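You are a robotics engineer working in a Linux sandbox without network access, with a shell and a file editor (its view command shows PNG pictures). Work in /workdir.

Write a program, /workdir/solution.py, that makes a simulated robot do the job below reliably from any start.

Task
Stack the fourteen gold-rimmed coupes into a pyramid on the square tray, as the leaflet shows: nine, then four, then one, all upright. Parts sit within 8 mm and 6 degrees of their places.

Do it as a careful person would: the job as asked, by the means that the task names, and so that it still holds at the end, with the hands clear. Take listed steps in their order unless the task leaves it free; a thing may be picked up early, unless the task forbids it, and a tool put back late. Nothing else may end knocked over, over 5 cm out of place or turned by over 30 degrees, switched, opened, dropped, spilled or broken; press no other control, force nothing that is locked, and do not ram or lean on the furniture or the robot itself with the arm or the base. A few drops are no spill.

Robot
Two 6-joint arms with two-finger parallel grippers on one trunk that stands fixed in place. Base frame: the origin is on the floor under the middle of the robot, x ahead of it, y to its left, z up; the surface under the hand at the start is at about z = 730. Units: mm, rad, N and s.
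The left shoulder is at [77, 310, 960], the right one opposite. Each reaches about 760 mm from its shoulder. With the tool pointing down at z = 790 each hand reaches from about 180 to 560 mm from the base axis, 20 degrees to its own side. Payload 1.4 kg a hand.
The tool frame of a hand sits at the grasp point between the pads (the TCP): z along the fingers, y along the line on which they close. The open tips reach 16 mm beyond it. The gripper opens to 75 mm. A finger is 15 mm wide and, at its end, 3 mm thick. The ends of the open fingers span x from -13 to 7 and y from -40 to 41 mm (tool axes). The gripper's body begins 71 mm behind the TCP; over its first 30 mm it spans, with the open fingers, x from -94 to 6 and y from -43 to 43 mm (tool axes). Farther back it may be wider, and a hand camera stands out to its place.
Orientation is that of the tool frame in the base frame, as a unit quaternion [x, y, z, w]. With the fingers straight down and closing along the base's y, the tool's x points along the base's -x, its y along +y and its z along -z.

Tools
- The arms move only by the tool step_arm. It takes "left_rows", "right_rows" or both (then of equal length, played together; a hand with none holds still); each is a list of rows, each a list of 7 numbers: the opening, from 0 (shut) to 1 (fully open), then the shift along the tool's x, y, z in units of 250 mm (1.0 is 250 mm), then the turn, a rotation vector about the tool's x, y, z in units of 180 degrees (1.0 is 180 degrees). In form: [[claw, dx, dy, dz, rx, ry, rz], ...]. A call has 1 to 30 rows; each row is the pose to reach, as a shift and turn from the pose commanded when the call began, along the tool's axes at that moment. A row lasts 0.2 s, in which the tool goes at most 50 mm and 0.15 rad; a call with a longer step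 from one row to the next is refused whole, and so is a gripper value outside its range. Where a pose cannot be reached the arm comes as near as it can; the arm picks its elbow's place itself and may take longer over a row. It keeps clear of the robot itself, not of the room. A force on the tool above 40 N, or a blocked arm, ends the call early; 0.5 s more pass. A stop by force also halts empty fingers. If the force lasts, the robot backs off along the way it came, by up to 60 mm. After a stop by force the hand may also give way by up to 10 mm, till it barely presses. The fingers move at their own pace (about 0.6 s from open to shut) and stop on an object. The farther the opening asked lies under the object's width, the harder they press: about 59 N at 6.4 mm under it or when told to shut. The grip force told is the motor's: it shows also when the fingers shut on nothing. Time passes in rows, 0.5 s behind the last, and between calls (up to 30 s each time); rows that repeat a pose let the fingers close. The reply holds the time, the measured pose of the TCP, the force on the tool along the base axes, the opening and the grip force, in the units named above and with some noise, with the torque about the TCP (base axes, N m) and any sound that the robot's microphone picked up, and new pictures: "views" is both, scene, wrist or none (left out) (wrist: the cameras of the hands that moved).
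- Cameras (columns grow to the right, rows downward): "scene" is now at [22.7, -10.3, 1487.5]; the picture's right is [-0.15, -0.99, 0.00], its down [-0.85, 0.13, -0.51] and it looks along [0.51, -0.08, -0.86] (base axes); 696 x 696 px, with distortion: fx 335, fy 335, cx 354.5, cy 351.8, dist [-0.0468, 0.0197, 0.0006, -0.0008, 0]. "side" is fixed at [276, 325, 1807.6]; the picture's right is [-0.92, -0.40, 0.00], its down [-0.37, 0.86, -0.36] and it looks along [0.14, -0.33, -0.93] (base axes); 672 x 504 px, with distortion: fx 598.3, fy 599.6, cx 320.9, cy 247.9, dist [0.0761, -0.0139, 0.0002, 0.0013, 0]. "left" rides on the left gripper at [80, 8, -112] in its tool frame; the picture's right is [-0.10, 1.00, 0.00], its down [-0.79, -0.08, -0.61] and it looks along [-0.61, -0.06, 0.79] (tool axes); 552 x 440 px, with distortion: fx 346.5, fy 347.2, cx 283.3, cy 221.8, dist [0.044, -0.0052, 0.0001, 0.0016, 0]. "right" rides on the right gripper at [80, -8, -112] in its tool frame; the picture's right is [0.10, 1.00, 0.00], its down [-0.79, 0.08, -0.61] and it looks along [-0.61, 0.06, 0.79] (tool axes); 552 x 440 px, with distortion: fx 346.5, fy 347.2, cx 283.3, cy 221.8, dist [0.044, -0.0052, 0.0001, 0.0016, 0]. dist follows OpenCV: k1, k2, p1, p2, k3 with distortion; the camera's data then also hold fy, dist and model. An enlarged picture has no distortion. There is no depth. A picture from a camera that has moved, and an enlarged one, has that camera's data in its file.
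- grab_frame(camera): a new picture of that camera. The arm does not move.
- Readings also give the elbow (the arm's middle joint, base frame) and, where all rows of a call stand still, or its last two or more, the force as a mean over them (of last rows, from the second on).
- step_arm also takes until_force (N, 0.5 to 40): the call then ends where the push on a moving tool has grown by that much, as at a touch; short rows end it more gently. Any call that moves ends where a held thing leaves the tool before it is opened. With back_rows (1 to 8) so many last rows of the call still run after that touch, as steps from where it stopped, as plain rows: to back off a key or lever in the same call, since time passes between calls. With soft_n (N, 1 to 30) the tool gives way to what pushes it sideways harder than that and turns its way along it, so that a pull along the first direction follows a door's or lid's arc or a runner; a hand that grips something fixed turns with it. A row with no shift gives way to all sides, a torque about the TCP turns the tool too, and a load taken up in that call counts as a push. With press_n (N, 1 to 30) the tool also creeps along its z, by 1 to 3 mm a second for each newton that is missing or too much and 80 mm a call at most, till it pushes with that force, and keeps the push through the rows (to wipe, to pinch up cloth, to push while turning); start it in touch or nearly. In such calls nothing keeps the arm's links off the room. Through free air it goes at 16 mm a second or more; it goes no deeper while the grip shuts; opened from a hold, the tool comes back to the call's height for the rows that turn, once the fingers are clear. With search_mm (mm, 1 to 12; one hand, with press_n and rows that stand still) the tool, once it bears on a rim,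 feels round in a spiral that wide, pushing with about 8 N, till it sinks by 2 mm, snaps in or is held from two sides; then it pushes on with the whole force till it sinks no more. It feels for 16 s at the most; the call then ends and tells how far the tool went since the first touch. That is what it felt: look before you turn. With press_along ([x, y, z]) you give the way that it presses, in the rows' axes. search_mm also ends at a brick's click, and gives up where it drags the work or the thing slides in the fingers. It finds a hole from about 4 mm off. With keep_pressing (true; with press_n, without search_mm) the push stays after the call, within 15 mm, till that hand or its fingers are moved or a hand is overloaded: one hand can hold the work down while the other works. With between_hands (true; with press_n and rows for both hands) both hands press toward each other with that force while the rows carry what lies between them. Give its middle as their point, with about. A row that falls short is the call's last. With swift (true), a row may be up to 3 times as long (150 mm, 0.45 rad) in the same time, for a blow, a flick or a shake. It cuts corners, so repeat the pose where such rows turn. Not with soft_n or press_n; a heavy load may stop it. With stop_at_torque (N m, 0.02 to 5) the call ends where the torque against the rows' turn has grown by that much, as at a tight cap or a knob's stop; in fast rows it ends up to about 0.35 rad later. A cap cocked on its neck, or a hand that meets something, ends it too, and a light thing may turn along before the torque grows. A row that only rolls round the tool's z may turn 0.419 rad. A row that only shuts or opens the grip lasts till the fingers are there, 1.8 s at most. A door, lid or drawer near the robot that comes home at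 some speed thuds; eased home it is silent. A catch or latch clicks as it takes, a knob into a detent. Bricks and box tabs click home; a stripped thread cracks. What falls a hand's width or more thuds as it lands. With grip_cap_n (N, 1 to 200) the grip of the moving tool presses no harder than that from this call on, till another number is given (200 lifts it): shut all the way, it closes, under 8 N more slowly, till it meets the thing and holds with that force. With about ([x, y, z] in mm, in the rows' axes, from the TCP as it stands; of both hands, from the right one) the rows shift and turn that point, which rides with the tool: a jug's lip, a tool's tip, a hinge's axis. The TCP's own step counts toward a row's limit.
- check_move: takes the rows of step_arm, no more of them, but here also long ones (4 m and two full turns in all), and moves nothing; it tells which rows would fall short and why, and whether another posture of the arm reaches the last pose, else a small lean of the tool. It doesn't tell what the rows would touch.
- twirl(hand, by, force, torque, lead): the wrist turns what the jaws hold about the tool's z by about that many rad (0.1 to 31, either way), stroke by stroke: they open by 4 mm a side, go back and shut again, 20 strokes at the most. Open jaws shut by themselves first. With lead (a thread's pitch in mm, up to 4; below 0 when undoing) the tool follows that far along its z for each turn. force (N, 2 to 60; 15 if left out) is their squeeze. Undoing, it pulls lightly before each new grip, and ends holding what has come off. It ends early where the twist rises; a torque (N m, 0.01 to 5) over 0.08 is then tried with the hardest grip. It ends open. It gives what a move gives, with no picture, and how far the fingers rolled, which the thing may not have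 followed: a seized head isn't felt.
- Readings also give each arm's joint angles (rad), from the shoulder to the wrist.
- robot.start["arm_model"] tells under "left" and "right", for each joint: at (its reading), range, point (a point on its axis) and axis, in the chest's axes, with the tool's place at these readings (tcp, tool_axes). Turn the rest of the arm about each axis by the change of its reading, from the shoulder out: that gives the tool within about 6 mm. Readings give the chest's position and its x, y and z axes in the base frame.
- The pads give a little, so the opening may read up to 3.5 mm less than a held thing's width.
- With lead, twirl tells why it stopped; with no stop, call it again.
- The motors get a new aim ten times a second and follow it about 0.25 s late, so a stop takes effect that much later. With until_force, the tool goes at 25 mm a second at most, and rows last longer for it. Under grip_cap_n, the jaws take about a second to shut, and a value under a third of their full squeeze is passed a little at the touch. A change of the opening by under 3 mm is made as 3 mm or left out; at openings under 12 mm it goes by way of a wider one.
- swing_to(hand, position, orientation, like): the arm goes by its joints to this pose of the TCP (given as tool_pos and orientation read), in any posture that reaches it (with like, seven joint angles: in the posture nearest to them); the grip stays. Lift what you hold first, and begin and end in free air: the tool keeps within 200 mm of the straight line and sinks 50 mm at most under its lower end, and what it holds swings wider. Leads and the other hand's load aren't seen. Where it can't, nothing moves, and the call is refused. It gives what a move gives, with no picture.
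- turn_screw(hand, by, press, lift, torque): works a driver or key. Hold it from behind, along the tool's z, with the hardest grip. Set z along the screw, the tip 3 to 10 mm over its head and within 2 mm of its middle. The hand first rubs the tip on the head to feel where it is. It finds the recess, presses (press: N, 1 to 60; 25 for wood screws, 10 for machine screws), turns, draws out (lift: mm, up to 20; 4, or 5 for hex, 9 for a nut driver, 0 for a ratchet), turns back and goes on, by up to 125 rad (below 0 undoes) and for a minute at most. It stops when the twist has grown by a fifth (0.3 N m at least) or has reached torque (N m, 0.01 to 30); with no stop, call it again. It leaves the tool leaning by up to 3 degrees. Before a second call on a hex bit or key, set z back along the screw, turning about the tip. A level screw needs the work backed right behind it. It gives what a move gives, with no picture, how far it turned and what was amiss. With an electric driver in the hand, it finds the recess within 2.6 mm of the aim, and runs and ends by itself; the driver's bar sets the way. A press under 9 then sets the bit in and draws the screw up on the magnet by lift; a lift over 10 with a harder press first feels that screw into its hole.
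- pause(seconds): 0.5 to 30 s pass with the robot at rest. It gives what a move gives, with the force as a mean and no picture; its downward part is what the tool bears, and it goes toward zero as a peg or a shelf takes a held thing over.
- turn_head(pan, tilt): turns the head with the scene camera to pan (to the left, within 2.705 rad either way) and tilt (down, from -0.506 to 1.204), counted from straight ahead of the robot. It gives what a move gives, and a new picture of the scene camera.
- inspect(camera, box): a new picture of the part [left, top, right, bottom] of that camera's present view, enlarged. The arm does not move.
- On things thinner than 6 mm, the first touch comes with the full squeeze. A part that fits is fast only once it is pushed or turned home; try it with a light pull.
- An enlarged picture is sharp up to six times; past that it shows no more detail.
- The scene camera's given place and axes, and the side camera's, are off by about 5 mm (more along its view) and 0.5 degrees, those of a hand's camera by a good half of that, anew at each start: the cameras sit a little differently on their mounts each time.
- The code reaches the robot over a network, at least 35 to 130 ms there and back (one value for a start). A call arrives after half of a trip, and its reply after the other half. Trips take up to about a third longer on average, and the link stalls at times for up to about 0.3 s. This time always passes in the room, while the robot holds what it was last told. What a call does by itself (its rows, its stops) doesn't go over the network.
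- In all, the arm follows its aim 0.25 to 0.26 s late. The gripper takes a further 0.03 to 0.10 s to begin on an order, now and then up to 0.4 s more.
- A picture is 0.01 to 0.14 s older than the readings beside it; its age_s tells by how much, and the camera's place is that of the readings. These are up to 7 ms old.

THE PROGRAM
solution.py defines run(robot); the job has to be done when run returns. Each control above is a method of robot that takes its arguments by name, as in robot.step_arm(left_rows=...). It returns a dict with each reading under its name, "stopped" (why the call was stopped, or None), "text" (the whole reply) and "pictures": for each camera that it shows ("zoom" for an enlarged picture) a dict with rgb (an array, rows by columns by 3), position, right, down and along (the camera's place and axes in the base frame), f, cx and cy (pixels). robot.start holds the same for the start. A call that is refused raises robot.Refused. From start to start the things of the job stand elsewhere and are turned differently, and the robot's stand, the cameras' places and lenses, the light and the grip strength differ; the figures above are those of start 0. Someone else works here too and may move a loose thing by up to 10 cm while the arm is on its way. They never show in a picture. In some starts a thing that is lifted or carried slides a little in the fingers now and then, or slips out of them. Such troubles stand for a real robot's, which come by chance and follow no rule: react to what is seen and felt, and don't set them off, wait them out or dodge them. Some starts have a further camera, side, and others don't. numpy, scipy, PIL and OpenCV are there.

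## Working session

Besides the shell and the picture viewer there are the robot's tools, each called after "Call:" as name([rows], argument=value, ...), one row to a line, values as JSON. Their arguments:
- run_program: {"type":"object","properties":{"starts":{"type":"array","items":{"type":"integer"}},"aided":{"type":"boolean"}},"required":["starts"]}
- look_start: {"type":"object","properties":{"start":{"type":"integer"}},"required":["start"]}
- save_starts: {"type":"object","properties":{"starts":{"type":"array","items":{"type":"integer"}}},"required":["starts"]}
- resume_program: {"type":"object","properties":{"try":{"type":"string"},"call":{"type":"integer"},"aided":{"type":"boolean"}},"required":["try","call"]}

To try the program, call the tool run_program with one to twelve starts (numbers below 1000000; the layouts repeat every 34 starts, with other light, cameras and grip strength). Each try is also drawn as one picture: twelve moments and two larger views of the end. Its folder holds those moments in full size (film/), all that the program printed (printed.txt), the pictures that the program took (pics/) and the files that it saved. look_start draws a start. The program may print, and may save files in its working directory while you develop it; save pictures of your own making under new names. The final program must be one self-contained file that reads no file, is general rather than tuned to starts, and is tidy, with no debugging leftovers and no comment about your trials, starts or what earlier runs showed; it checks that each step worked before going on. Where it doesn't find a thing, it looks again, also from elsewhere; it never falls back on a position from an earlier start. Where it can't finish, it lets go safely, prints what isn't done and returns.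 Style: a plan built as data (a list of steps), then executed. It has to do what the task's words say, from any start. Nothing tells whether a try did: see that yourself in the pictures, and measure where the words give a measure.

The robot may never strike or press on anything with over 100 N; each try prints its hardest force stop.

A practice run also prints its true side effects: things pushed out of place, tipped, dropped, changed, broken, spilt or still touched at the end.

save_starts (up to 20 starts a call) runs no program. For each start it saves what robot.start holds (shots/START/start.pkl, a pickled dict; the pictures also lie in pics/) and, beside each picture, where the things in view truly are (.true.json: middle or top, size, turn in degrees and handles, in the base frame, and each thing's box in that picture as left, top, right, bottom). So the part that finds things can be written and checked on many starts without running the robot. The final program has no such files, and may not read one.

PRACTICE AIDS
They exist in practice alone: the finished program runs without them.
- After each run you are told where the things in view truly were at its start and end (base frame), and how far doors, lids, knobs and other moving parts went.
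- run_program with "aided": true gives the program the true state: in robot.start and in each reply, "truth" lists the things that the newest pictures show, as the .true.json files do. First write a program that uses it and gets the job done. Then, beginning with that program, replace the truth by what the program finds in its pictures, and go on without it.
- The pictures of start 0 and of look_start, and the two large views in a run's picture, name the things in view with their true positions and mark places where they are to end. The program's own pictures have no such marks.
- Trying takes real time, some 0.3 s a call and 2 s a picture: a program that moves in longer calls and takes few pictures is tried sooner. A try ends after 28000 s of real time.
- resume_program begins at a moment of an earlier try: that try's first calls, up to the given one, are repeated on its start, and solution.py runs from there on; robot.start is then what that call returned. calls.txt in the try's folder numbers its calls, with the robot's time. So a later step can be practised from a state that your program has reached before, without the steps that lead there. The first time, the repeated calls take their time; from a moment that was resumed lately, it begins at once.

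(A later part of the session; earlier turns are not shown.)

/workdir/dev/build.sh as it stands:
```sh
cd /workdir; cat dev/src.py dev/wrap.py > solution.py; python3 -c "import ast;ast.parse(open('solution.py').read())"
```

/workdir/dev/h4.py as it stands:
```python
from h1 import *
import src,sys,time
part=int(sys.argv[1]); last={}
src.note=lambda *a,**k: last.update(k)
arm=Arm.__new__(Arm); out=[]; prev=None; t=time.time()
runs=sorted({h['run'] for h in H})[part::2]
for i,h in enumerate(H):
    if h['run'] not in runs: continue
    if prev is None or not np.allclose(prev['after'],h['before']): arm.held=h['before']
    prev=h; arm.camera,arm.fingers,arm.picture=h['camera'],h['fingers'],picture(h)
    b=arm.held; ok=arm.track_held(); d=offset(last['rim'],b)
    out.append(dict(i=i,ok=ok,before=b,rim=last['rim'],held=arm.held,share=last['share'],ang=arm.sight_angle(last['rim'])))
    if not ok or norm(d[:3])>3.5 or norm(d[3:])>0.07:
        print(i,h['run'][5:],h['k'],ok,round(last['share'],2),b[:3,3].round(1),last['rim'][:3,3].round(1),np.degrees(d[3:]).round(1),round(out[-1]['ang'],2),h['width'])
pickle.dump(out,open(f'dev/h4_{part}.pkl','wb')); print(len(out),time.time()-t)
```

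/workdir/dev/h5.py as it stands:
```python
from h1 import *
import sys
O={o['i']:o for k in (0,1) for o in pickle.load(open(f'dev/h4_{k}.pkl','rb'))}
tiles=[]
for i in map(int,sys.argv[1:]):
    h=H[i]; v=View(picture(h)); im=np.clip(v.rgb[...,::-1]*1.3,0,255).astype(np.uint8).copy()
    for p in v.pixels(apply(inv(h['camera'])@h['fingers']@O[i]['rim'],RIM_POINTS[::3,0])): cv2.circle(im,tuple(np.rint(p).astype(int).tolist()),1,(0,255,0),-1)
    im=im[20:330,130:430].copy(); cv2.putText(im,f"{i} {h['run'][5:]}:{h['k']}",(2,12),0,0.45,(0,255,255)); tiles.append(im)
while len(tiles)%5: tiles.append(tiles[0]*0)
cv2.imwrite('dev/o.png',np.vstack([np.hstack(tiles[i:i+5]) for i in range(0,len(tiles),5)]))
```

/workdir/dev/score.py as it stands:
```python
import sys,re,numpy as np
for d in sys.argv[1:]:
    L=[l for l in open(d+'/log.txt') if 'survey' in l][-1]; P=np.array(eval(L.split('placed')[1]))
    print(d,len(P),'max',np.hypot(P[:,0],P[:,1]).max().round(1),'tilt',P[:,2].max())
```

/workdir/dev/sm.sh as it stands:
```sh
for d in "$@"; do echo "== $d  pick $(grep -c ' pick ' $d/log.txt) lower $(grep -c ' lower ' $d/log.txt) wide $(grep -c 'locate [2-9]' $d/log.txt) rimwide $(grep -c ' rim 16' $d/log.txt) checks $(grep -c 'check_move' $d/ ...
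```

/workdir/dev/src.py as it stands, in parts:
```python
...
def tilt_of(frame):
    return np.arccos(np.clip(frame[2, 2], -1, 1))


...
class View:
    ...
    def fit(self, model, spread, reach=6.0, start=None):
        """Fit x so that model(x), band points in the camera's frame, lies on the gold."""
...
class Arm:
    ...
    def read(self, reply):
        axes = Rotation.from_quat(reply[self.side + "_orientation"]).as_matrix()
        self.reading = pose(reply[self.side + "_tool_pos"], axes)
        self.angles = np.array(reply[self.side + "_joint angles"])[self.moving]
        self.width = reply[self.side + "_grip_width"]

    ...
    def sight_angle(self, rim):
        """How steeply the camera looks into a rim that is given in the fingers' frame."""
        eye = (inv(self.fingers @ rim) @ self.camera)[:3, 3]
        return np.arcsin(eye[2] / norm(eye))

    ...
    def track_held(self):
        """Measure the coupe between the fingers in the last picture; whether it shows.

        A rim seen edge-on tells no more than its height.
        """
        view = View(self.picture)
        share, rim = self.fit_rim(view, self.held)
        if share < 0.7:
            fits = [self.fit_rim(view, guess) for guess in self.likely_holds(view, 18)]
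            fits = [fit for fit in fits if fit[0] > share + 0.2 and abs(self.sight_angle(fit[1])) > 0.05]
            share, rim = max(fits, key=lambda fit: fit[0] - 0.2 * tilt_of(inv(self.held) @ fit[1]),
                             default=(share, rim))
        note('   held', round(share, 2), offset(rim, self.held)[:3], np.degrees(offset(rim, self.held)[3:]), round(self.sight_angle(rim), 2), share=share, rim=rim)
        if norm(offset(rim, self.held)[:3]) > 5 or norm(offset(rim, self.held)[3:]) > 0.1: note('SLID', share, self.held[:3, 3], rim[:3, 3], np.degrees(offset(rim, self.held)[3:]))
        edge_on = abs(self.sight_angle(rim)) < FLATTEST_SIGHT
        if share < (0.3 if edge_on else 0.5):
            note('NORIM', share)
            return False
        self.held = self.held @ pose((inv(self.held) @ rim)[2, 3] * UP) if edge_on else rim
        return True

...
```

```bash
cd /workdir && python - <<'E'
s=open('dev/src.py').read()
def rep(a,b,n=1):
    global s
    assert s.count(a)==n,(a,s.count(a)); s=s.replace(a,b)
rep('''            fits = [fit for fit in fits if fit[0] > share + 0.2 and abs(self.sight_angle(fit[1])) > 0.05]
            share, rim = max(fits, key=lambda fit: fit[0] - 0.2 * tilt_of(inv(self.held) @ fit[1]),
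                             default=(share, rim))
''','''            other = max(fits, key=lambda fit: (fit[0] * (abs(self.sight_angle(fit[1])) > 0.05)
                                               - 0.25 * tilt_of(inv(self.held) @ fit[1])))
            if other[0] > max(share + 0.2, 0.5):
                share, rim = other
''')
open('dev/src.py','w').write(s)
E
(python dev/h4.py 0 > dev/a0.txt & python dev/h4.py 1 > dev/a1.txt; wait; cat dev/a0.txt dev/a1.txt | grep -v "start18 19\|start18 20"); python dev/h5.py 7 8 9 1206 1207
```

```text
75 008_start0 236 True 0.97 [-9.9 -0.4 -6.9] [ 1.2 -0.1 18.8] [-0.2 -0.4  0.1] 0.6 58.8
227 008_start19 121 True 1.0 [-8.2 -0.6 -8.7] [-5.6 -0.  -1.1] [-0.5 -0.   0.1] 0.66 60.9
462 011_start1 175 True 0.97 [-9.5 -0.1 -7.6] [-11.9   0.1 -10.3] [ 0.  -0.2 -0. ] 0.39 59.6
1118 015_start18 78 True 0.93 [-9.5 -1.4 -9.8] [-7.1 -0.1 -3.6] [-0.3 -1.9  0.1] 0.49 60.5
1176 015_start18 255 True 0.97 [-8.4 -0.9 -6.5] [-11.7   0.3  -9.4] [ 0.1 -0.2 -0.1] 0.34 58.8
1188 015_start18 292 True 0.71 [-10.9   0.  -10.1] [-10.5  -0.1 -10.7] [-0.4 -4.3  0.2] 0.49 58.5
1193 015_start18 420 True 0.81 [-9.7 -1.5 -5.8] [ 6.6  0.5 11.4] [ 0.  -1.4 -0. ] 0.15 58.8
1205 015_start18 433 True 0.4 [ 6.5  0.3 11.2] [ 6.6 -1.9 11.1] [ 0.9  4.4 -1.2] 0.06 58.8
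1206 015_start18 510 False 0.0 [-14.   -0.3  -6. ] [-15.4   9.1  -4.5] [ 1.  -0.6 -1.3] -0.05 59.1
1207 015_start18 511 False 0.26 [-14.   -0.3  -6. ] [-14.4  -3.1  -5.8] [ 1.8 -1.8 -2.3] -0.03 59.1
1208 015_start18 512 False 0.0 [-14.   -0.3  -6. ] [-15.2   8.   -4.6] [ 0.7 -0.3 -1. ] -0.06 59.1
1209 015_start18 513 False 0.22 [-14.   -0.3  -6. ] [-14.4  -0.9  -6.2] [ 2.5 -2.6 -3.2] -0.01 59.1
1210 015_start18 514 False 0.0 [-14.   -0.3  -6. ] [-15.1   7.7  -4.7] [ 0.8 -0.4 -1. ] -0.06 59.1
1211 015_start18 515 False 0.0 [-14.   -0.3  -6. ] [-15.5   9.9  -4.4] [ 1.1 -0.6 -1.4] -0.05 59.1
1669 015_start5 212 True 0.93 [-8.3 -0.3 -7.2] [-3.7 -0.   1.6] [ 0.4 -1.1 -0.2] 0.42 60.9
1682 015_start5 250 True 0.94 [-8.   0.3 -7.6] [-10.7  -0.3 -10.6] [-0.1 -0.3  0. ] 0.4 60.3
864 31.253608226776123
628 011_start19 295 True 0.96 [-11.3  -0.3  -8.3] [ 4.   0.1 17.9] [ 0.4 -0.9 -0.2] 0.56 59.1
838 011_start3 215 True 0.67 [-10.3  -0.4 -11. ] [-14.    0.4  -7.9] [ 0.5 -2.3 -0.3] 0.32 60.4
1284 015_start20 197 True 0.82 [-14.4   0.   -7.6] [ -8.5   0.2 -11.4] [ -0.1 -19.1   0.1] 0.56 60.2
1301 015_start20 370 True 0.82 [-10.2  -1.2  -7.6] [-6.5  0.3 -6.8] [-0.1  0.7  0.1] 0.15 59.9
1319 015_start20 509 True 0.99 [-10.7  -0.6  -8.2] [-5.8  0.1 16.1] [ 0.2  2.9 -0. ] 0.49 59.1
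1726 015_start7 80 True 0.93 [-9.8 -0.1 -8. ] [-12.4   0.1 -10.3] [-0.2 -0.3  0.1] 0.4 58.7
1728 015_start7 82 True 0.83 [-12.3   0.2 -10.4] [-12.1   0.  -11.4] [-0.1 -4.6  0. ] 0.47 58.4
950 32.39074492454529
```

View /workdir/dev/o.png

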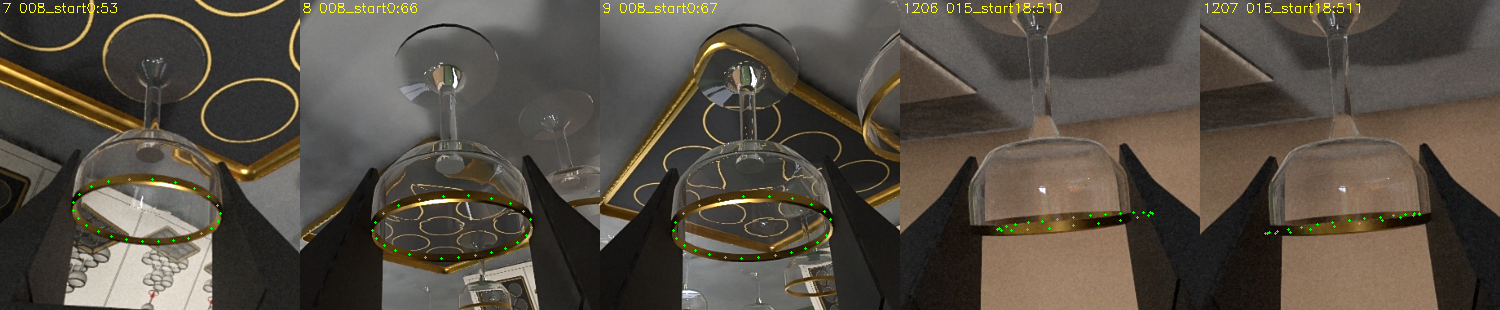

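```bash
cd /workdir && sed -i 's/if share < (0.3 if edge_on else 0.5):/if share < (0.3 if edge_on else 0.45):/' dev/src.py && sh dev/build.sh && (python dev/plan_sim.py 0 18 20 7 > dev/a0.txt & python dev/plan_sim.py 0 10 27 0 > dev/a1.txt; wait; cat dev/a0.txt dev/a1.txt)
```

```text
18 R435/25// L473/35/8/ R526/25// L370/30// L548/30//4 R313/30//4 L426/25// L319/30//4 R422/30//4 L472/40// R313/25//9 L635/45//HIGHRELAY L451/25//5 R576/30//4 R533/35// 15
20 R513/25/13/ L467/35//10 R422/25/13/ L348/30/13/ L437/30//4 R324/30//4 L315/25// L328/30//4 R423/30//4 L591/40// R526/25// L608/40// R338/30//4 R450/30// 13
7 R422/25// L530/30// R539/25//13 L452/30// L366/30//4 R325/30//4 L304/25// L430/30//3 R301/30//4 L573/35// R428/25//7 L496/25// R537/30//4 R422/30// 14
10 R280/25// L288/25//6 R233/25// L266/25// L390/30//3 R389/30//4 L484/25// L378/30//4 R394/30//3 L578/30// R515/25// L501/25// R488/30//4 R400/25// 19
27 R276/25// L420/25// R381/25// L275/25// L310/30//4 R284/30//3 L287/25// L400/30//4 R394/30//4 L573/30// R485/25/13/ L486/25// R488/30//3 R452/25// 16
0 R265/25// L466/25// R445/25// L290/25// L372/30//4 R346/30//3 L295/25// L387/30//4 R279/30//4 L520/30// R384/25// L426/25// R584/35//4 R379/30// 17
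```

Call:
run_program(starts=[18,20,7,10,27,6,8,9,12,13])

```text
start 18: the program ran to its end; ended at 643 s after 333 calls; force stops 0; side effects: none; picture: runs/016_start18/film.png
truly, at the start (base frame, mm): square drip tray middle [497.0, -70.0, 737.0], turned -88.0 degrees; gold-rimmed coupe middle [391.0, 135.0, 774.0], turned -90.0 degrees; gold-rimmed coupe middle [496.0, 116.0, 774.0], turned -101.0 degrees; gold-rimmed coupe middle [583.0, 137.0, 774.0], turned -86.0 degrees; gold-rimmed coupe middle [373.0, 236.0, 774.0], turned -83.0 degrees; gold-rimmed coupe middle [479.0, 222.0, 774.0], turned -62.0 degrees; gold-rimmed coupe middle [688.0, 205.0, 774.0], turned -58.0 degrees; gold-rimmed coupe middle [530.0, 342.0, 774.0], turned -101.0 degrees; gold-rimmed coupe middle [370.0, -257.0, 774.0], turned -106.0 degrees; gold-rimmed coupe middle [494.0, -268.0, 774.0], turned -101.0 degrees; gold-rimmed coupe middle [585.0, -269.0, 774.0], turned -91.0 degrees; gold-rimmed coupe middle [367.0, -361.0, 774.0], turned -71.0 degrees; gold-rimmed coupe middle [477.0, -362.0, 774.0], turned -84.0 degrees; gold-rimmed coupe middle [631.0, -377.0, 774.0], turned -99.0 degrees; gold-rimmed coupe middle [566.0, -467.0, 774.0], turned -78.0 degrees; red seal middle [445.0, -730.0, 752.0], turned -90.0 degrees
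truly, at the end (base frame, mm): square drip tray middle [497.0, -70.0, 737.0], turned -88.0 degrees; gold-rimmed coupe middle [498.0, -69.0, 779.0], turned -86.0 degrees; gold-rimmed coupe middle [562.0, 0.0, 779.0], turned -166.0 degrees; gold-rimmed coupe middle [493.0, -2.0, 779.0], turned -113.0 degrees; gold-rimmed coupe middle [426.0, -3.0, 779.0], turned -115.0 degrees; gold-rimmed coupe middle [429.0, -73.0, 779.0], turned -78.0 degrees; gold-rimmed coupe middle [460.0, -37.0, 867.0], turned -77.0 degrees; gold-rimmed coupe middle [528.0, -35.0, 867.0], turned -141.0 degrees; gold-rimmed coupe middle [500.0, -137.0, 779.0], turned -66.0 degrees; gold-rimmed coupe middle [565.0, -67.0, 779.0], turned -71.0 degrees; gold-rimmed coupe middle [566.0, -135.0, 779.0], turned -31.0 degrees; gold-rimmed coupe middle [532.0, -105.0, 867.0], turned -8.0 degrees; gold-rimmed coupe middle [430.0, -141.0, 779.0], turned -28.0 degrees; gold-rimmed coupe middle [463.0, -105.0, 867.0], turned -44.0 degrees; gold-rimmed coupe middle [496.0, -70.0, 955.0], turned -32.0 degrees; red seal middle [445.0, -730.0, 752.0], turned -90.0 degrees
The pyramid stands.
real 751 cpu 39

start 20: the program ran to its end; ended at 641 s after 318 calls; force stops 0; side effects: none; picture: runs/016_start20/film.png
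truly, at the start (base frame, mm): square drip tray middle [491.0, -69.0, 737.0], turned -95.0 degrees; gold-rimmed coupe middle [364.0, 131.0, 774.0], turned -88.0 degrees; gold-rimmed coupe middle [488.0, 114.0, 774.0], turned -92.0 degrees; gold-rimmed coupe middle [626.0, 129.0, 774.0], turned -75.0 degrees; gold-rimmed coupe middle [367.0, 228.0, 774.0], turned -75.0 degrees; gold-rimmed coupe middle [487.0, 207.0, 774.0], turned -71.0 degrees; gold-rimmed coupe middle [664.0, 234.0, 774.0], turned -105.0 degrees; gold-rimmed coupe middle [386.0, 340.0, 774.0], turned -89.0 degrees; gold-rimmed coupe middle [382.0, -265.0, 774.0], turned -89.0 degrees; gold-rimmed coupe middle [480.0, -261.0, 774.0], turned -84.0 degrees; gold-rimmed coupe middle [572.0, -270.0, 774.0], turned -92.0 degrees; gold-rimmed coupe middle [386.0, -388.0, 774.0], turned -111.0 degrees; gold-rimmed coupe middle [480.0, -349.0, 774.0], turned -87.0 degrees; gold-rimmed coupe middle [583.0, -357.0, 774.0], turned -81.0 degrees; gold-rimmed coupe middle [470.0, -486.0, 774.0], turned -122.0 degrees; red seal middle [445.0, -730.0, 752.0], turned -90.0 degrees
truly, at the end (base frame, mm): square drip tray middle [491.0, -69.0, 737.0], turned -95.0 degrees; gold-rimmed coupe middle [491.0, -68.0, 779.0], turned -78.0 degrees; gold-rimmed coupe middle [568.0, -11.0, 779.0], turned -162.0 degrees; gold-rimmed coupe middle [430.0, 5.0, 779.0], turned -109.0 degrees; gold-rimmed coupe middle [423.0, -61.0, 779.0], turned -95.0 degrees; gold-rimmed coupe middle [496.0, 0.0, 779.0], turned -111.0 degrees; gold-rimmed coupe middle [528.0, -39.0, 867.0], turned -135.0 degrees; gold-rimmed coupe middle [459.0, -32.0, 867.0], turned -133.0 degrees; gold-rimmed coupe middle [486.0, -137.0, 779.0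], turned -56.0 degrees; gold-rimmed coupe middle [553.0, -141.0, 779.0], turned -20.0 degrees; gold-rimmed coupe middle [557.0, -74.0, 779.0], turned -71.0 degrees; gold-rimmed coupe middle [453.0, -100.0, 867.0], turned -57.0 degrees; gold-rimmed coupe middle [418.0, -132.0, 779.0], turned -35.0 degrees; gold-rimmed coupe middle [521.0, -105.0, 867.0], turned -16.0 degrees; gold-rimmed coupe middle [489.0, -69.0, 955.0], turned -69.0 degrees; red seal middle [445.0, -730.0, 752.0], turned -90.0 degrees
The pyramid stands.
real 761 cpu 41

start 7: the program ran to its end; ended at 619 s after 308 calls; force stops 0; side effects: none; picture: runs/016_start7/film.png
truly, at the start (base frame, mm): square drip tray middle [491.0, -64.0, 737.0], turned -84.0 degrees; gold-rimmed coupe middle [382.0, 127.0, 774.0], turned -56.0 degrees; gold-rimmed coupe middle [474.0, 120.0, 774.0], turned -88.0 degrees; gold-rimmed coupe middle [560.0, 124.0, 774.0], turned -99.0 degrees; gold-rimmed coupe middle [360.0, 255.0, 774.0], turned -105.0 degrees; gold-rimmed coupe middle [484.0, 231.0, 774.0], turned -94.0 degrees; gold-rimmed coupe middle [628.0, 225.0, 774.0], turned -101.0 degrees; gold-rimmed coupe middle [554.0, 338.0, 774.0], turned -93.0 degrees; gold-rimmed coupe middle [382.0, -258.0, 774.0], turned -113.0 degrees; gold-rimmed coupe middle [480.0, -262.0, 774.0], turned -107.0 degrees; gold-rimmed coupe middle [596.0, -247.0, 774.0], turned -101.0 degrees; gold-rimmed coupe middle [349.0, -385.0, 774.0], turned -65.0 degrees; gold-rimmed coupe middle [484.0, -356.0, 774.0], turned -91.0 degrees; gold-rimmed coupe middle [589.0, -391.0, 774.0], turned -62.0 degrees; gold-rimmed coupe middle [440.0, -483.0, 774.0], turned -72.0 degrees; red seal middle [445.0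, -730.0, 752.0], turned -90.0 degrees
truly, at the end (base frame, mm): square drip tray middle [491.0, -64.0, 737.0], turned -84.0 degrees; gold-rimmed coupe middle [484.0, 3.0, 779.0], turned -66.0 degrees; gold-rimmed coupe middle [492.0, -64.0, 779.0], turned -90.0 degrees; gold-rimmed coupe middle [551.0, 10.0, 779.0], turned -133.0 degrees; gold-rimmed coupe middle [416.0, -3.0, 779.0], turned -137.0 degrees; gold-rimmed coupe middle [425.0, -71.0, 779.0], turned -105.0 degrees; gold-rimmed coupe middle [521.0, -28.0, 867.0], turned -129.0 degrees; gold-rimmed coupe middle [453.0, -35.0, 867.0], turned -119.0 degrees; gold-rimmed coupe middle [496.0, -131.0, 779.0], turned -72.0 degrees; gold-rimmed coupe middle [558.0, -57.0, 779.0], turned -87.0 degrees; gold-rimmed coupe middle [564.0, -123.0, 779.0], turned -39.0 degrees; gold-rimmed coupe middle [461.0, -103.0, 867.0], turned 2.0 degrees; gold-rimmed coupe middle [431.0, -140.0, 779.0], turned -33.0 degrees; gold-rimmed coupe middle [528.0, -95.0, 867.0], turned 13.0 degrees; gold-rimmed coupe middle [490.0, -65.0, 955.0], turned -19.0 degrees; red seal middle [445.0, -730.0, 752.0], turned -90.0 degrees
The pyramid stands.
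real 708 cpu 37

start 10: the program ran to its end; ended at 649 s after 324 calls; force stops 0; side effects: none; picture: runs/016_start10/film.png
truly, at the start (base frame, mm): square drip tray middle [446.0, -77.0, 737.0], turned -94.0 degrees; gold-rimmed coupe middle [289.0, 125.0, 774.0], turned -95.0 degrees; gold-rimmed coupe middle [409.0, 125.0, 774.0], turned -93.0 degrees; gold-rimmed coupe middle [613.0, 132.0, 774.0], turned -67.0 degrees; gold-rimmed coupe middle [314.0, 220.0, 774.0], turned -107.0 degrees; gold-rimmed coupe middle [429.0, 216.0, 774.0], turned -100.0 degrees; gold-rimmed coupe middle [521.0, 151.0, 774.0], turned -80.0 degrees; gold-rimmed coupe middle [560.0, 328.0, 774.0], turned -106.0 degrees; gold-rimmed coupe middle [337.0, -258.0, 774.0], turned -88.0 degrees; gold-rimmed coupe middle [448.0, -268.0, 774.0], turned -93.0 degrees; gold-rimmed coupe middle [573.0, -262.0, 774.0], turned -86.0 degrees; gold-rimmed coupe middle [289.0, -343.0, 774.0], turned -95.0 degrees; gold-rimmed coupe middle [449.0, -361.0, 774.0], turned -78.0 degrees; gold-rimmed coupe middle [545.0, -349.0, 774.0], turned -75.0 degrees; gold-rimmed coupe middle [426.0, -460.0, 774.0], turned -64.0 degrees; red seal middle [395.0, -730.0, 752.0], turned -90.0 degrees
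truly, at the end (base frame, mm): square drip tray middle [446.0, -77.0, 737.0], turned -94.0 degrees; gold-rimmed coupe middle [445.0, -76.0, 779.0], turned -75.0 degrees; gold-rimmed coupe middle [380.0, -73.0, 779.0], turned -106.0 degrees; gold-rimmed coupe middle [481.0, -46.0, 867.0], turned -89.0 degrees; gold-rimmed coupe middle [450.0, -9.0, 779.0], turned -124.0 degrees; gold-rimmed coupe middle [383.0, -5.0, 779.0], turned -133.0 degrees; gold-rimmed coupe middle [518.0, -12.0, 779.0], turned -123.0 degrees; gold-rimmed coupe middle [414.0, -42.0, 867.0], turned -138.0 degrees; gold-rimmed coupe middle [514.0, -83.0, 779.0], turned -71.0 degrees; gold-rimmed coupe middle [440.0, -144.0, 779.0], turned -54.0 degrees; gold-rimmed coupe middle [478.0, -114.0, 867.0], turned -10.0 degrees; gold-rimmed coupe middle [509.0, -150.0, 779.0], turned 17.0 degrees; gold-rimmed coupe middle [373.0, -142.0, 779.0], turned -28.0 degrees; gold-rimmed coupe middle [409.0, -109.0, 867.0], turned -27.0 degrees; gold-rimmed coupe middle [446.0, -76.0, 955.0], turned -11.0 degrees; red seal middle [395.0, -730.0, 752.0], turned -90.0 degrees
The pyramid stands.
real 770 cpu 42

start 27: the program ran to its end; ended at 690 s after 351 calls; force stops 0; side effects: none; picture: runs/016_start27/film.png
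truly, at the start (base frame, mm): square drip tray middle [441.0, -64.0, 737.0], turned -94.0 degrees; gold-rimmed coupe middle [316.0, 126.0, 774.0], turned -93.0 degrees; gold-rimmed coupe middle [441.0, 124.0, 774.0], turned -99.0 degrees; gold-rimmed coupe middle [608.0, 131.0, 774.0], turned -95.0 degrees; gold-rimmed coupe middle [319.0, 208.0, 774.0], turned -95.0 degrees; gold-rimmed coupe middle [453.0, 227.0, 774.0], turned -84.0 degrees; gold-rimmed coupe middle [545.0, 265.0, 774.0], turned -83.0 degrees; gold-rimmed coupe middle [347.0, 304.0, 774.0], turned -74.0 degrees; gold-rimmed coupe middle [331.0, -247.0, 774.0], turned -102.0 degrees; gold-rimmed coupe middle [436.0, -239.0, 774.0], turned -91.0 degrees; gold-rimmed coupe middle [543.0, -256.0, 774.0], turned -92.0 degrees; gold-rimmed coupe middle [338.0, -357.0, 774.0], turned -104.0 degrees; gold-rimmed coupe middle [452.0, -341.0, 774.0], turned -80.0 degrees; gold-rimmed coupe middle [546.0, -344.0, 774.0], turned -87.0 degrees; gold-rimmed coupe middle [478.0, -472.0, 774.0], turned -125.0 degrees; leaflet middle [714.0, -164.0, 863.0], turned -93.0 degrees
truly, at the end (base frame, mm): square drip tray middle [441.0, -64.0, 737.0], turned -94.0 degrees; gold-rimmed coupe middle [443.0, 5.0, 779.0], turned -102.0 degrees; gold-rimmed coupe middle [512.0, -1.0, 779.0], turned -141.0 degrees; gold-rimmed coupe middle [477.0, -32.0, 867.0], turned -116.0 degrees; gold-rimmed coupe middle [441.0, -64.0, 779.0], turned -74.0 degrees; gold-rimmed coupe middle [377.0, 10.0, 779.0], turned -118.0 degrees; gold-rimmed coupe middle [408.0, -29.0, 867.0], turned -110.0 degrees; gold-rimmed coupe middle [371.0, -59.0, 779.0], turned -105.0 degrees; gold-rimmed coupe middle [508.0, -68.0, 779.0],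 turned -86.0 degrees; gold-rimmed coupe middle [503.0, -136.0, 779.0], turned -44.0 degrees; gold-rimmed coupe middle [472.0, -100.0, 867.0], turned -37.0 degrees; gold-rimmed coupe middle [438.0, -131.0, 779.0], turned -49.0 degrees; gold-rimmed coupe middle [369.0, -128.0, 779.0], turned -30.0 degrees; gold-rimmed coupe middle [403.0, -96.0, 867.0], turned -39.0 degrees; gold-rimmed coupe middle [441.0, -63.0, 955.0], turned -74.0 degrees; red seal middle [395.0, -730.0, 752.0], turned -90.0 degrees
The pyramid stands.
real 804 cpu 42

start 6: the program ran to its end; ended at 614 s after 324 calls; force stops 0; side effects: none; picture: runs/016_start6/film.png
truly, at the start (base frame, mm): square drip tray middle [447.0, -61.0, 737.0], turned -98.0 degrees; gold-rimmed coupe middle [353.0, 127.0, 774.0], turned -89.0 degrees; gold-rimmed coupe middle [435.0, 125.0, 774.0], turned -90.0 degrees; gold-rimmed coupe middle [551.0, 134.0, 774.0], turned -85.0 degrees; gold-rimmed coupe middle [336.0, 254.0, 774.0], turned -103.0 degrees; gold-rimmed coupe middle [433.0, 225.0, 774.0], turned -99.0 degrees; gold-rimmed coupe middle [587.0, 224.0, 774.0], turned -90.0 degrees; gold-rimmed coupe middle [461.0, 319.0, 774.0], turned -113.0 degrees; gold-rimmed coupe middle [337.0, -259.0, 774.0], turned -90.0 degrees; gold-rimmed coupe middle [450.0, -261.0, 774.0], turned -105.0 degrees; gold-rimmed coupe middle [541.0, -250.0, 774.0], turned -82.0 degrees; gold-rimmed coupe middle [317.0, -352.0, 774.0], turned -77.0 degrees; gold-rimmed coupe middle [417.0, -364.0, 774.0], turned -89.0 degrees; gold-rimmed coupe middle [550.0, -363.0, 774.0], turned -90.0 degrees; gold-rimmed coupe middle [357.0, -458.0, 774.0], turned -88.0 degrees; riser tube middle [519.0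, -690.0, 825.0], turned -90.0 degrees
truly, at the end (base frame, mm): square drip tray middle [447.0, -61.0, 737.0], turned -98.0 degrees; gold-rimmed coupe middle [447.0, -60.0, 779.0], turned -92.0 degrees; gold-rimmed coupe middle [523.0, -3.0, 779.0], turned -114.0 degrees; gold-rimmed coupe middle [390.0, 16.0, 779.0], turned -119.0 degrees; gold-rimmed coupe middle [456.0, 6.0, 779.0], turned -146.0 degrees; gold-rimmed coupe middle [380.0, -51.0, 779.0], turned -124.0 degrees; gold-rimmed coupe middle [484.0, -31.0, 867.0], turned -120.0 degrees; gold-rimmed coupe middle [418.0, -22.0, 867.0], turned -150.0 degrees; gold-rimmed coupe middle [515.0, -69.0, 779.0], turned -53.0 degrees; gold-rimmed coupe middle [438.0, -128.0, 779.0], turned -74.0 degrees; gold-rimmed coupe middle [369.0, -119.0, 779.0], turned -52.0 degrees; gold-rimmed coupe middle [504.0, -137.0, 779.0], turned 8.0 degrees; gold-rimmed coupe middle [477.0, -98.0, 867.0], turned -21.0 degrees; gold-rimmed coupe middle [409.0, -89.0, 867.0], turned -45.0 degrees; gold-rimmed coupe middle [447.0, -61.0, 955.0], turned -29.0 degrees; red seal middle [395.0, -730.0, 752.0], turned -90.0 degrees
The pyramid stands.
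real 738 cpu 41

start 8: the program ran to its end; ended at 620 s after 324 calls; force stops 0; side effects: none; picture: runs/016_start8/film.png
truly, at the start (base frame, mm): square drip tray middle [443.0, -81.0, 737.0], turned -85.0 degrees; gold-rimmed coupe middle [306.0, 131.0, 774.0], turned -120.0 degrees; gold-rimmed coupe middle [450.0, 135.0, 774.0], turned -98.0 degrees; gold-rimmed coupe middle [542.0, 120.0, 774.0], turned -93.0 degrees; gold-rimmed coupe middle [341.0, 229.0, 774.0], turned -87.0 degrees; gold-rimmed coupe middle [437.0, 235.0, 774.0], turned -89.0 degrees; gold-rimmed coupe middle [532.0, 252.0, 774.0], turned -60.0 degrees; gold-rimmed coupe middle [480.0, 345.0, 774.0], turned -88.0 degrees; gold-rimmed coupe middle [312.0, -265.0, 774.0], turned -90.0 degrees; gold-rimmed coupe middle [450.0, -270.0, 774.0], turned -92.0 degrees; gold-rimmed coupe middle [579.0, -264.0, 774.0], turned -73.0 degrees; gold-rimmed coupe middle [307.0, -370.0, 774.0], turned -106.0 degrees; gold-rimmed coupe middle [402.0, -353.0, 774.0], turned -91.0 degrees; gold-rimmed coupe middle [501.0, -356.0, 774.0], turned -85.0 degrees; gold-rimmed coupe middle [560.0, -482.0, 774.0], turned -78.0 degrees; leaflet middle [732.0, 37.0, 863.0], turned -95.0 degrees
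truly, at the end (base frame, mm): square drip tray middle [443.0, -81.0, 737.0], turned -85.0 degrees; gold-rimmed coupe middle [506.0, -8.0, 779.0], turned -136.0 degrees; gold-rimmed coupe middle [437.0, -13.0, 779.0], turned -115.0 degrees; gold-rimmed coupe middle [369.0, -17.0, 779.0], turned -113.0 degrees; gold-rimmed coupe middle [442.0, -81.0, 779.0], turned -97.0 degrees; gold-rimmed coupe middle [376.0, -86.0, 779.0], turned -103.0 degrees; gold-rimmed coupe middle [472.0, -44.0, 867.0], turned -94.0 degrees; gold-rimmed coupe middle [406.0, -50.0, 867.0], turned -117.0 degrees; gold-rimmed coupe middle [511.0, -76.0, 779.0], turned -93.0 degrees; gold-rimmed coupe middle [448.0, -150.0, 779.0], turned -54.0 degrees; gold-rimmed coupe middle [479.0, -112.0, 867.0], turned -10.0 degrees; gold-rimmed coupe middle [514.0, -142.0, 779.0], turned -1.0 degrees; gold-rimmed coupe middle [380.0, -154.0, 779.0], turned -35.0 degrees; gold-rimmed coupe middle [411.0, -118.0, 867.0], turned -29.0 degrees; gold-rimmed coupe middle [442.0, -80.0, 955.0], turned -27.0 degrees; red seal middle [395.0, -730.0, 752.0], turned -90.0 degrees
The pyramid stands.
real 731 cpu 42

start 9: the program ran to its end; ended at 628 s after 311 calls; force stops 0; side effects: none; picture: runs/016_start9/film.png
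truly, at the start (base frame, mm): square drip tray middle [426.0, -67.0, 737.0], turned -82.0 degrees; gold-rimmed coupe middle [347.0, 122.0, 774.0], turned -104.0 degrees; gold-rimmed coupe middle [441.0, 136.0, 774.0], turned -85.0 degrees; gold-rimmed coupe middle [583.0, 132.0, 774.0], turned -95.0 degrees; gold-rimmed coupe middle [344.0, 243.0, 774.0], turned -85.0 degrees; gold-rimmed coupe middle [454.0, 225.0, 774.0], turned -96.0 degrees; gold-rimmed coupe middle [554.0, 248.0, 774.0], turned -58.0 degrees; gold-rimmed coupe middle [459.0, 340.0, 774.0], turned -82.0 degrees; gold-rimmed coupe middle [296.0, -247.0, 774.0], turned -88.0 degrees; gold-rimmed coupe middle [411.0, -259.0, 774.0], turned -101.0 degrees; gold-rimmed coupe middle [536.0, -253.0, 774.0], turned -85.0 degrees; gold-rimmed coupe middle [299.0, -338.0, 774.0], turned -104.0 degrees; gold-rimmed coupe middle [422.0, -355.0, 774.0], turned -99.0 degrees; gold-rimmed coupe middle [510.0, -362.0, 774.0], turned -90.0 degrees; gold-rimmed coupe middle [563.0, -469.0, 774.0], turned -75.0 degrees; leaflet middle [738.0, -148.0, 863.0], turned -76.0 degrees
truly, at the end (base frame, mm): square drip tray middle [426.0, -67.0, 737.0], turned -82.0 degrees; gold-rimmed coupe middle [425.0, -68.0, 779.0], turned -95.0 degrees; gold-rimmed coupe middle [483.0, 9.0, 779.0], turned -133.0 degrees; gold-rimmed coupe middle [350.0, -4.0, 779.0], turned -116.0 degrees; gold-rimmed coupe middle [415.0, 0.0, 779.0], turned -114.0 degrees; gold-rimmed coupe middle [358.0, -75.0, 779.0], turned -107.0 degrees; gold-rimmed coupe middle [454.0, -28.0, 867.0], turned -91.0 degrees; gold-rimmed coupe middle [388.0, -39.0, 867.0], turned -106.0 degrees; gold-rimmed coupe middle [493.0, -58.0, 779.0], turned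 -109.0 degrees; gold-rimmed coupe middle [434.0, -134.0, 779.0], turned -57.0 degrees; gold-rimmed coupe middle [463.0, -97.0, 867.0], turned -23.0 degrees; gold-rimmed coupe middle [501.0, -125.0, 779.0], turned 6.0 degrees; gold-rimmed coupe middle [366.0, -143.0, 779.0], turned -40.0 degrees; gold-rimmed coupe middle [397.0, -105.0, 867.0], turned -28.0 degrees; gold-rimmed coupe middle [426.0, -67.0, 955.0], turned -25.0 degrees; red seal middle [395.0, -730.0, 752.0], turned -90.0 degrees
The pyramid stands.
real 737 cpu 40

start 12: the program ran to its end; ended at 691 s after 506 calls; force stops 0; side effects: none; picture: runs/016_start12/film.png
truly, at the start (base frame, mm): square drip tray middle [428.0, -58.0, 737.0], turned -95.0 degrees; gold-rimmed coupe middle [346.0, 127.0, 774.0], turned -72.0 degrees; gold-rimmed coupe middle [447.0, 134.0, 774.0], turned -91.0 degrees; gold-rimmed coupe middle [536.0, 133.0, 774.0], turned -70.0 degrees; gold-rimmed coupe middle [325.0, 218.0, 774.0], turned -79.0 degrees; gold-rimmed coupe middle [447.0, 223.0, 774.0], turned -90.0 degrees; gold-rimmed coupe middle [598.0, 245.0, 774.0], turned -76.0 degrees; gold-rimmed coupe middle [405.0, 322.0, 774.0], turned -58.0 degrees; gold-rimmed coupe middle [322.0, -245.0, 774.0], turned -91.0 degrees; gold-rimmed coupe middle [421.0, -257.0, 774.0], turned -71.0 degrees; gold-rimmed coupe middle [552.0, -248.0, 774.0], turned -65.0 degrees; gold-rimmed coupe middle [297.0, -333.0, 774.0], turned -103.0 degrees; gold-rimmed coupe middle [394.0, -357.0, 774.0], turned -70.0 degrees; gold-rimmed coupe middle [585.0, -362.0, 774.0], turned -88.0 degrees; gold-rimmed coupe middle [391.0, -467.0, 774.0], turned -126.0 degrees; leaflet middle [739.0, -121.0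, 863.0], turned -93.0 degrees
truly, at the end (base frame, mm): square drip tray middle [428.0, -58.0, 737.0], turned -95.0 degrees; gold-rimmed coupe middle [426.0, -57.0, 779.0], turned -73.0 degrees; gold-rimmed coupe middle [501.0, 4.0, 779.0], turned -159.0 degrees; gold-rimmed coupe middle [365.0, 16.0, 779.0], turned -100.0 degrees; gold-rimmed coupe middle [432.0, 10.0, 779.0], turned -112.0 degrees; gold-rimmed coupe middle [361.0, -53.0, 779.0], turned -108.0 degrees; gold-rimmed coupe middle [397.0, -22.0, 867.0], turned -103.0 degrees; gold-rimmed coupe middle [465.0, -25.0, 867.0], turned -101.0 degrees; gold-rimmed coupe middle [495.0, -63.0, 779.0], turned -93.0 degrees; gold-rimmed coupe middle [422.0, -124.0, 779.0], turned -37.0 degrees; gold-rimmed coupe middle [458.0, -94.0, 867.0], turned -17.0 degrees; gold-rimmed coupe middle [491.0, -131.0, 779.0], turned -2.0 degrees; gold-rimmed coupe middle [353.0, -122.0, 779.0], turned -20.0 degrees; gold-rimmed coupe middle [450.0, -428.0, 759.0], turned -32.0 degrees; gold-rimmed coupe middle [391.0, -92.0, 867.0], turned -64.0 degrees; red seal middle [395.0, -730.0, 752.0], turned -90.0 degrees
set a coupe: top: the right arm stopped: stopped in row 11 (right hand): the held thing left the tool; the commanded pose is now the measured one
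set a coupe: top: no coupe can be brought there
set a coupe: top: no coupe can be brought there
set a coupe: top: no coupe can be brought there
set a coupe: top: no coupe can be brought there
set a coupe: top: no coupe can be brought there
Not done: set a coupe: top
real 877 cpu 60

start 13: the program ran to its end; ended at 895 s after 771 calls; force stops 0; side effects: none; picture: runs/016_start13/film.png
truly, at the start (base frame, mm): square drip tray middle [468.0, -32.0, 737.0], turned -90.0 degrees; gold-rimmed coupe middle [346.0, 145.0, 774.0], turned -98.0 degrees; gold-rimmed coupe middle [453.0, 181.0, 774.0], turned -80.0 degrees; gold-rimmed coupe middle [566.0, 149.0, 774.0], turned -84.0 degrees; gold-rimmed coupe middle [301.0, 237.0, 774.0], turned -104.0 degrees; gold-rimmed coupe middle [437.0, 270.0, 774.0], turned -93.0 degrees; gold-rimmed coupe middle [556.0, 291.0, 774.0], turned -104.0 degrees; gold-rimmed coupe middle [402.0, 397.0, 774.0], turned -98.0 degrees; gold-rimmed coupe middle [308.0, -209.0, 774.0], turned -106.0 degrees; gold-rimmed coupe middle [433.0, -210.0, 774.0], turned -100.0 degrees; gold-rimmed coupe middle [604.0, -207.0, 774.0], turned -93.0 degrees; gold-rimmed coupe middle [331.0, -319.0, 774.0], turned -99.0 degrees; gold-rimmed coupe middle [435.0, -316.0, 774.0], turned -86.0 degrees; gold-rimmed coupe middle [548.0, -335.0, 774.0], turned -80.0 degrees; gold-rimmed coupe middle [434.0, -410.0, 774.0], turned -103.0 degrees
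truly, at the end (base frame, mm): square drip tray middle [468.0, -32.0, 737.0], turned -90.0 degrees; gold-rimmed coupe middle [467.0, -30.0, 779.0], turned -96.0 degrees; gold-rimmed coupe middle [402.0, -31.0, 779.0], turned -66.0 degrees; gold-rimmed coupe middle [536.0, 36.0, 779.0], turned -130.0 degrees; gold-rimmed coupe middle [466.0, 37.0, 779.0], turned -102.0 degrees; gold-rimmed coupe middle [400.0, 36.0, 779.0], turned -129.0 degrees; gold-rimmed coupe middle [501.0, 3.0, 867.0], turned -137.0 degrees; gold-rimmed coupe middle [434.0, 1.0, 867.0], turned -137.0 degrees; gold-rimmed coupe middle [536.0, -32.0, 779.0], turned -112.0 degrees; gold-rimmed coupe middle [469.0, -102.0, 779.0], turned -69.0 degrees; gold-rimmed coupe middle [402.0, -101.0, 779.0], turned -60.0 degrees; gold-rimmed coupe middle [536.0, -98.0, 779.0], turned -33.0 degrees; gold-rimmed coupe middle [595.0, -346.0, 759.0], turned -27.0 degrees; gold-rimmed coupe middle [502.0, -66.0, 867.0], turned -15.0 degrees; gold-rimmed coupe middle [434.0, -66.0, 867.0], turned -45.0 degrees; red seal middle [395.0, -680.0, 752.0], turned -90.0 degrees
set a coupe: front row, right: the right arm stopped: stopped in row 8 (right hand): the held thing left the tool; the commanded pose is now the measured one
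set a coupe: top: no coupe can be brought there
set a coupe: top: no coupe can be brought there
set a coupe: top: no coupe can be brought there
set a coupe: top: no coupe can be brought there
set a coupe: top: no coupe can be brought there
set a coupe: top: no coupe can be brought there
Not done: set a coupe: top
real 1164 cpu 88
```

```bash
cd /workdir && N=6 sh dev/sm.sh runs/016*; python dev/score.py runs/016*; grep -B8 -A3 "TROUBLE deliver" runs/016_start12/log.txt | cut -c1-250;  grep -B8 -A3 "TROUBLE deliver" runs/016_start13/log.txt | cut -c1-250; grep CHOSE runs/016_start12/log.txt | tail -1;  grep "CHOSE front row, right" runs/016_start13/log.txt
```

```text
== runs/016_start10  pick 53 lower 67 wide 5 rimwide 0 checks 14  left [0.   0.25 1.5 ] 0.83  right [-2.25  2.75  2.25] 0.8 
[233 456s] NOLOCATE 0 0.0
[294 583s] NOLOCATE 0 0.0
[295 585s] NOLOCATE 0 0.0
== runs/016_start12  pick 50 lower 50 wide 1 rimwide 0 checks 14  left [ 2.5  -0.25 -3.  ] 0.81  right [ 0.25 -2.5  -1.25] 0.81 
[209 406s] NOLOCATE 6 1.0
[253 492s] NOLOCATE 0 0.0
[295 578s] TEXT step_arm ['stopped in row 11 (right hand): the held thing left the tool; the commanded pose is now the measured one']
[295 578s] TROUBLE deliver the right arm stopped: stopped in row 11 (right hand): the held thing left the tool; the commanded pose is now the measured one 20.6
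[331 598s] TROUBLE set a coupe: top the right arm stopped: stopped in row 11 (right hand): the held thing left the tool; the commanded pose is now the measured one
[366 616s] TROUBLE set a coupe: top no coupe can be brought there
== runs/016_start13  pick 55 lower 82 wide 1 rimwide 0 checks 14  left [-0.75  1.5   1.  ] 0.82  right [ 0.5  -1.75  0.  ] 0.79 
[221 429s] TEXT step_arm ['stopped in row 8 (right hand): the held thing left the tool; the commanded pose is now the measured one']
[221 429s] TROUBLE deliver the right arm stopped: stopped in row 8 (right hand): the held thing left the tool; the commanded pose is now the measured one 28.1
[265 453s] TROUBLE set a coupe: front row, right the right arm stopped: stopped in row 8 (right hand): the held thing left the tool; the commanded pose is now the measured one
[274 474s] NOLOCATE 11 1.0
[336 538s] NOLOCATE 0 0.0
[337 540s] NOLOCATE 0 0.0
== runs/016_start18  pick 59 lower 62 wide 3 rimwide 0 checks 16  left [ 3.75 -2.25 -1.5 ] 0.82  right [-1.25 -2.5   2.75] 0.8 
[264 501s] NOLOCATE 0 0.0
[302 577s] NOLOCATE 22 1.0
== runs/016_start20  pick 46 lower 74 wide 3 rimwide 0 checks 14  left [ 2.25  0.   -7.25] 0.8  right [-4.25  0.25  5.5 ] 0.79 
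[220 436s] NOLOCATE 21 0.57
[224 444s] NOLOCATE 0 0.0
[243 485s] NOLOCATE 0 0.0
[244 487s] NOLOCATE 0 0.0
[265 528s] NOLOCATE 0 0.0
[284 570s] NOLOCATE 22 0.81
== runs/016_start27  pick 56 lower 72 wide 2 rimwide 0 checks 16  left [ 0.75  1.75 -0.75] 0.82  right [-1.25 -1.25  1.5 ] 0.79 
[260 501s] NOLOCATE 0 0.0
[300 581s] NOLOCATE 0 0.0
[301 583s] NOLOCATE 0 0.0
[320 623s] NOLOCATE 0 0.0
[321 625s] NOLOCATE 18 1.0
== runs/016_start6  pick 47 lower 72 wide 1 rimwide 0 checks 14  left [-2.5  -1.75 -1.25] 0.83  right [ 0. -1.  0.] 0.79 
[233 432s] NOLOCATE 0 0.0
[234 434s] NOLOCATE 22 0.88
[275 511s] NOLOCATE 0 0.0
[294 551s] NOLOCATE 0 0.0
== runs/016_start7  pick 50 lower 58 wide 1 rimwide 0 checks 14  left [-0.5  -0.25  0.5 ] 0.83  right [ 2.25  2.25 -2.25] 0.8 
[77 146s] NOLOCATE 24 1.0
[189 375s] NOLOCATE 15 1.0
[212 419s] NOLOCATE 0 0.0
[235 466s] NOLOCATE 0 0.0
[276 550s] NOLOCATE 16 0.7
== runs/016_start8  pick 49 lower 71 wide 2 rimwide 0 checks 14  left [-2.    1.25 -3.25] 0.77  right [ 0.25  3.75 -2.  ] 0.79 
[231 434s] NOLOCATE 23 1.0
[251 474s] NOLOCATE 6 1.0
[313 594s] SLID 1.0 [-9.11 -0.27 -7.28] [-12.42   0.11 -11.81] [-0.02 -0.4   0.  ]
== runs/016_start9  pick 54 lower 55 wide 3 rimwide 0 checks 14  left [ 3.75 -1.25 -2.75] 0.82  right [ 3.   2.  -1.5] 0.8 
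[172 346s] NOLOCATE 13 0.81
[215 429s] NOLOCATE 0 0.0
runs/016_start10 14 max 4.5 tilt 0.6
runs/016_start12 13 max 4.7 tilt 0.8
runs/016_start13 13 max 3.8 tilt 0.6
runs/016_start18 14 max 3.7 tilt 0.9
runs/016_start20 14 max 6.5 tilt 0.7
runs/016_start27 14 max 4.4 tilt 0.7
runs/016_start6 14 max 3.7 tilt 0.5
runs/016_start7 14 max 3.3 tilt 0.6
runs/016_start8 14 max 4.1 tilt 0.4
runs/016_start9 14 max 6.2 tilt 0.6
[290 566s]   pick 32 [-0.24  0.34 -1.87] [-0.22  0.21 -0.1 ] [-0.07  0.02  0.05]
[291 569s]    locate 1 70 0.97 [-0.45  0.26  0.54] [ 0.1   0.03 -0.  ]
[291 569s]    rim 0.97 [-0.19  0.    0.25] [ 0.05 -0.07 -0.02]
[291 569s]   pick 0 [ 0.48 -1.02  0.37] [-0.01 -0.19 -0.29] [ 0.21 -0.   -0.09]
[293 571s]   width 59.6
[294 574s]    held 0.92 [-0.79  0.93 -2.27] [-0.1   0.07  0.04] 0.39
[294 574s]   carry [ -2.84   0.6  -10.54] 1.51 held [-11.38  -0.12 -10.88] 59.6
[295 578s] TEXT step_arm ['stopped in row 11 (right hand): the held thing left the tool; the commanded pose is now the measured one']
[295 578s] TROUBLE deliver the right arm stopped: stopped in row 11 (right hand): the held thing left the tool; the commanded pose is now the measured one 20.6
[299 585s] view_tray 0.34 [0.01 0.01]
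[305 585s] survey loose 0 placed [(2.1, 0.1, 0.0, 0.94), (2.2, 0.8, 0.1, 0.94), (2.7, -1.8, 0.1, 0.93), (-1.1, 0.8, 0.4, 1.0), (-0.1, 2.0, 0.7, 0.88), (-0.7, -0.1, 0.2, 0.88), (-0.5, -0.0, 0.2, 0.96), (-1.7, 2.6, 0.5, 0.86), (-3.7, -2.9, 0.8, 0.88), 
[309 592s] view_tray 0.33 [-1.76 -0.96]
[217 422s]    locate 1 197 0.96 [ 0.12  0.3  -0.07] [0.13 0.04 0.05]
[217 422s]    rim 0.97 [-0.01  0.    0.02] [ 0.1   0.18 -0.06]
[217 422s]   pick 32 [-0.6   0.59  0.24] [0.13 0.26 0.  ] [-0.11  0.03  0.08]
[218 424s]    locate 1 150 0.88 [-0.24  0.23  0.18] [0.27 0.   0.09]
[218 424s]    rim 0.93 [-0.25  0.06  0.36] [ 0.14 -0.09 -0.08]
[218 424s]   pick 0 [0.34 0.52 0.17] [ 0.07 -0.47  0.03] [ 0.28  0.07 -0.11]
[220 426s]   width 59.8
[221 429s] TEXT step_arm ['stopped in row 8 (right hand): the held thing left the tool; the commanded pose is now the measured one']
[221 429s] TROUBLE deliver the right arm stopped: stopped in row 8 (right hand): the held thing left the tool; the commanded pose is now the measured one 28.1
[225 437s] view_tray 0.51 [0.   0.02]
[233 437s] survey loose 5 placed [(2.2, 0.1, 0.2, 0.9), (2.1, 1.7, 0.2, 0.89), (1.6, 0.1, 0.1, 0.9), (-1.4, 1.9, 0.2, 1.0), (-1.6, 3.5, 0.2, 0.86), (0.2, -3.7, 0.4, 0.81), (-0.4, 1.3, 0.0, 1.0), (-1.6, 2.6, 0.2, 0.92)]
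[237 445s] view_tray 0.51 [ 0.38 -1.89]
[288 559s] CHOSE top right [ 583.97 -352.07  814.7 ] [25.   -5.68 34.45] 135.68 57.56 [[584.0, -352.0, 867.0], [485.0, -342.0, 867.0], [414.0, -209.0, 867.0], [414.0, -209.0, 1038.0], [425.0, -50.0, 1038.0]] 0.85
[214 412s] CHOSE front row, right right [ 428.29 -317.48  818.26] [30.   -2.7  42.57] 18.67 4.2 [[428.0, -317.0, 870.0], [391.0, -106.0, 870.0]] 0.85
[266 453s] CHOSE front row, right right [ 597.4  -208.92  818.26] [30.    9.63 42.56] 25.43 4.2 [[597.0, -209.0, 870.0], [423.0, -173.0, 870.0], [394.0, -144.0, 870.0], [391.0, -106.0, 870.0]] 0.85
```

```bash
cd /workdir && ls runs/016_start12/film runs/016_start12/pics | tail -30; ls runs/016_start12/film
```

```text
537_zoom.json
537_zoom.png
538_zoom.json
538_zoom.png
539_zoom.json
539_zoom.png
540_zoom.json
540_zoom.png
541_zoom.json
541_zoom.png
542_zoom.json
542_zoom.png
543_zoom.json
543_zoom.png
544_scene.json
544_scene.png
545_zoom.json
545_zoom.png
546_zoom.json
546_zoom.png
547_zoom.json
547_zoom.png
548_zoom.json
548_zoom.png
549_zoom.json
549_zoom.png
550_zoom.json
550_zoom.png
551_zoom.json
551_zoom.png
00_0s.png
01_42s.png
02_96s.png
03_136s.png
04_224s.png
05_355s.png
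06_548s.png
07_610s.png
08_632s.png
09_650s.png
10_672s.png
11_691s.png
```

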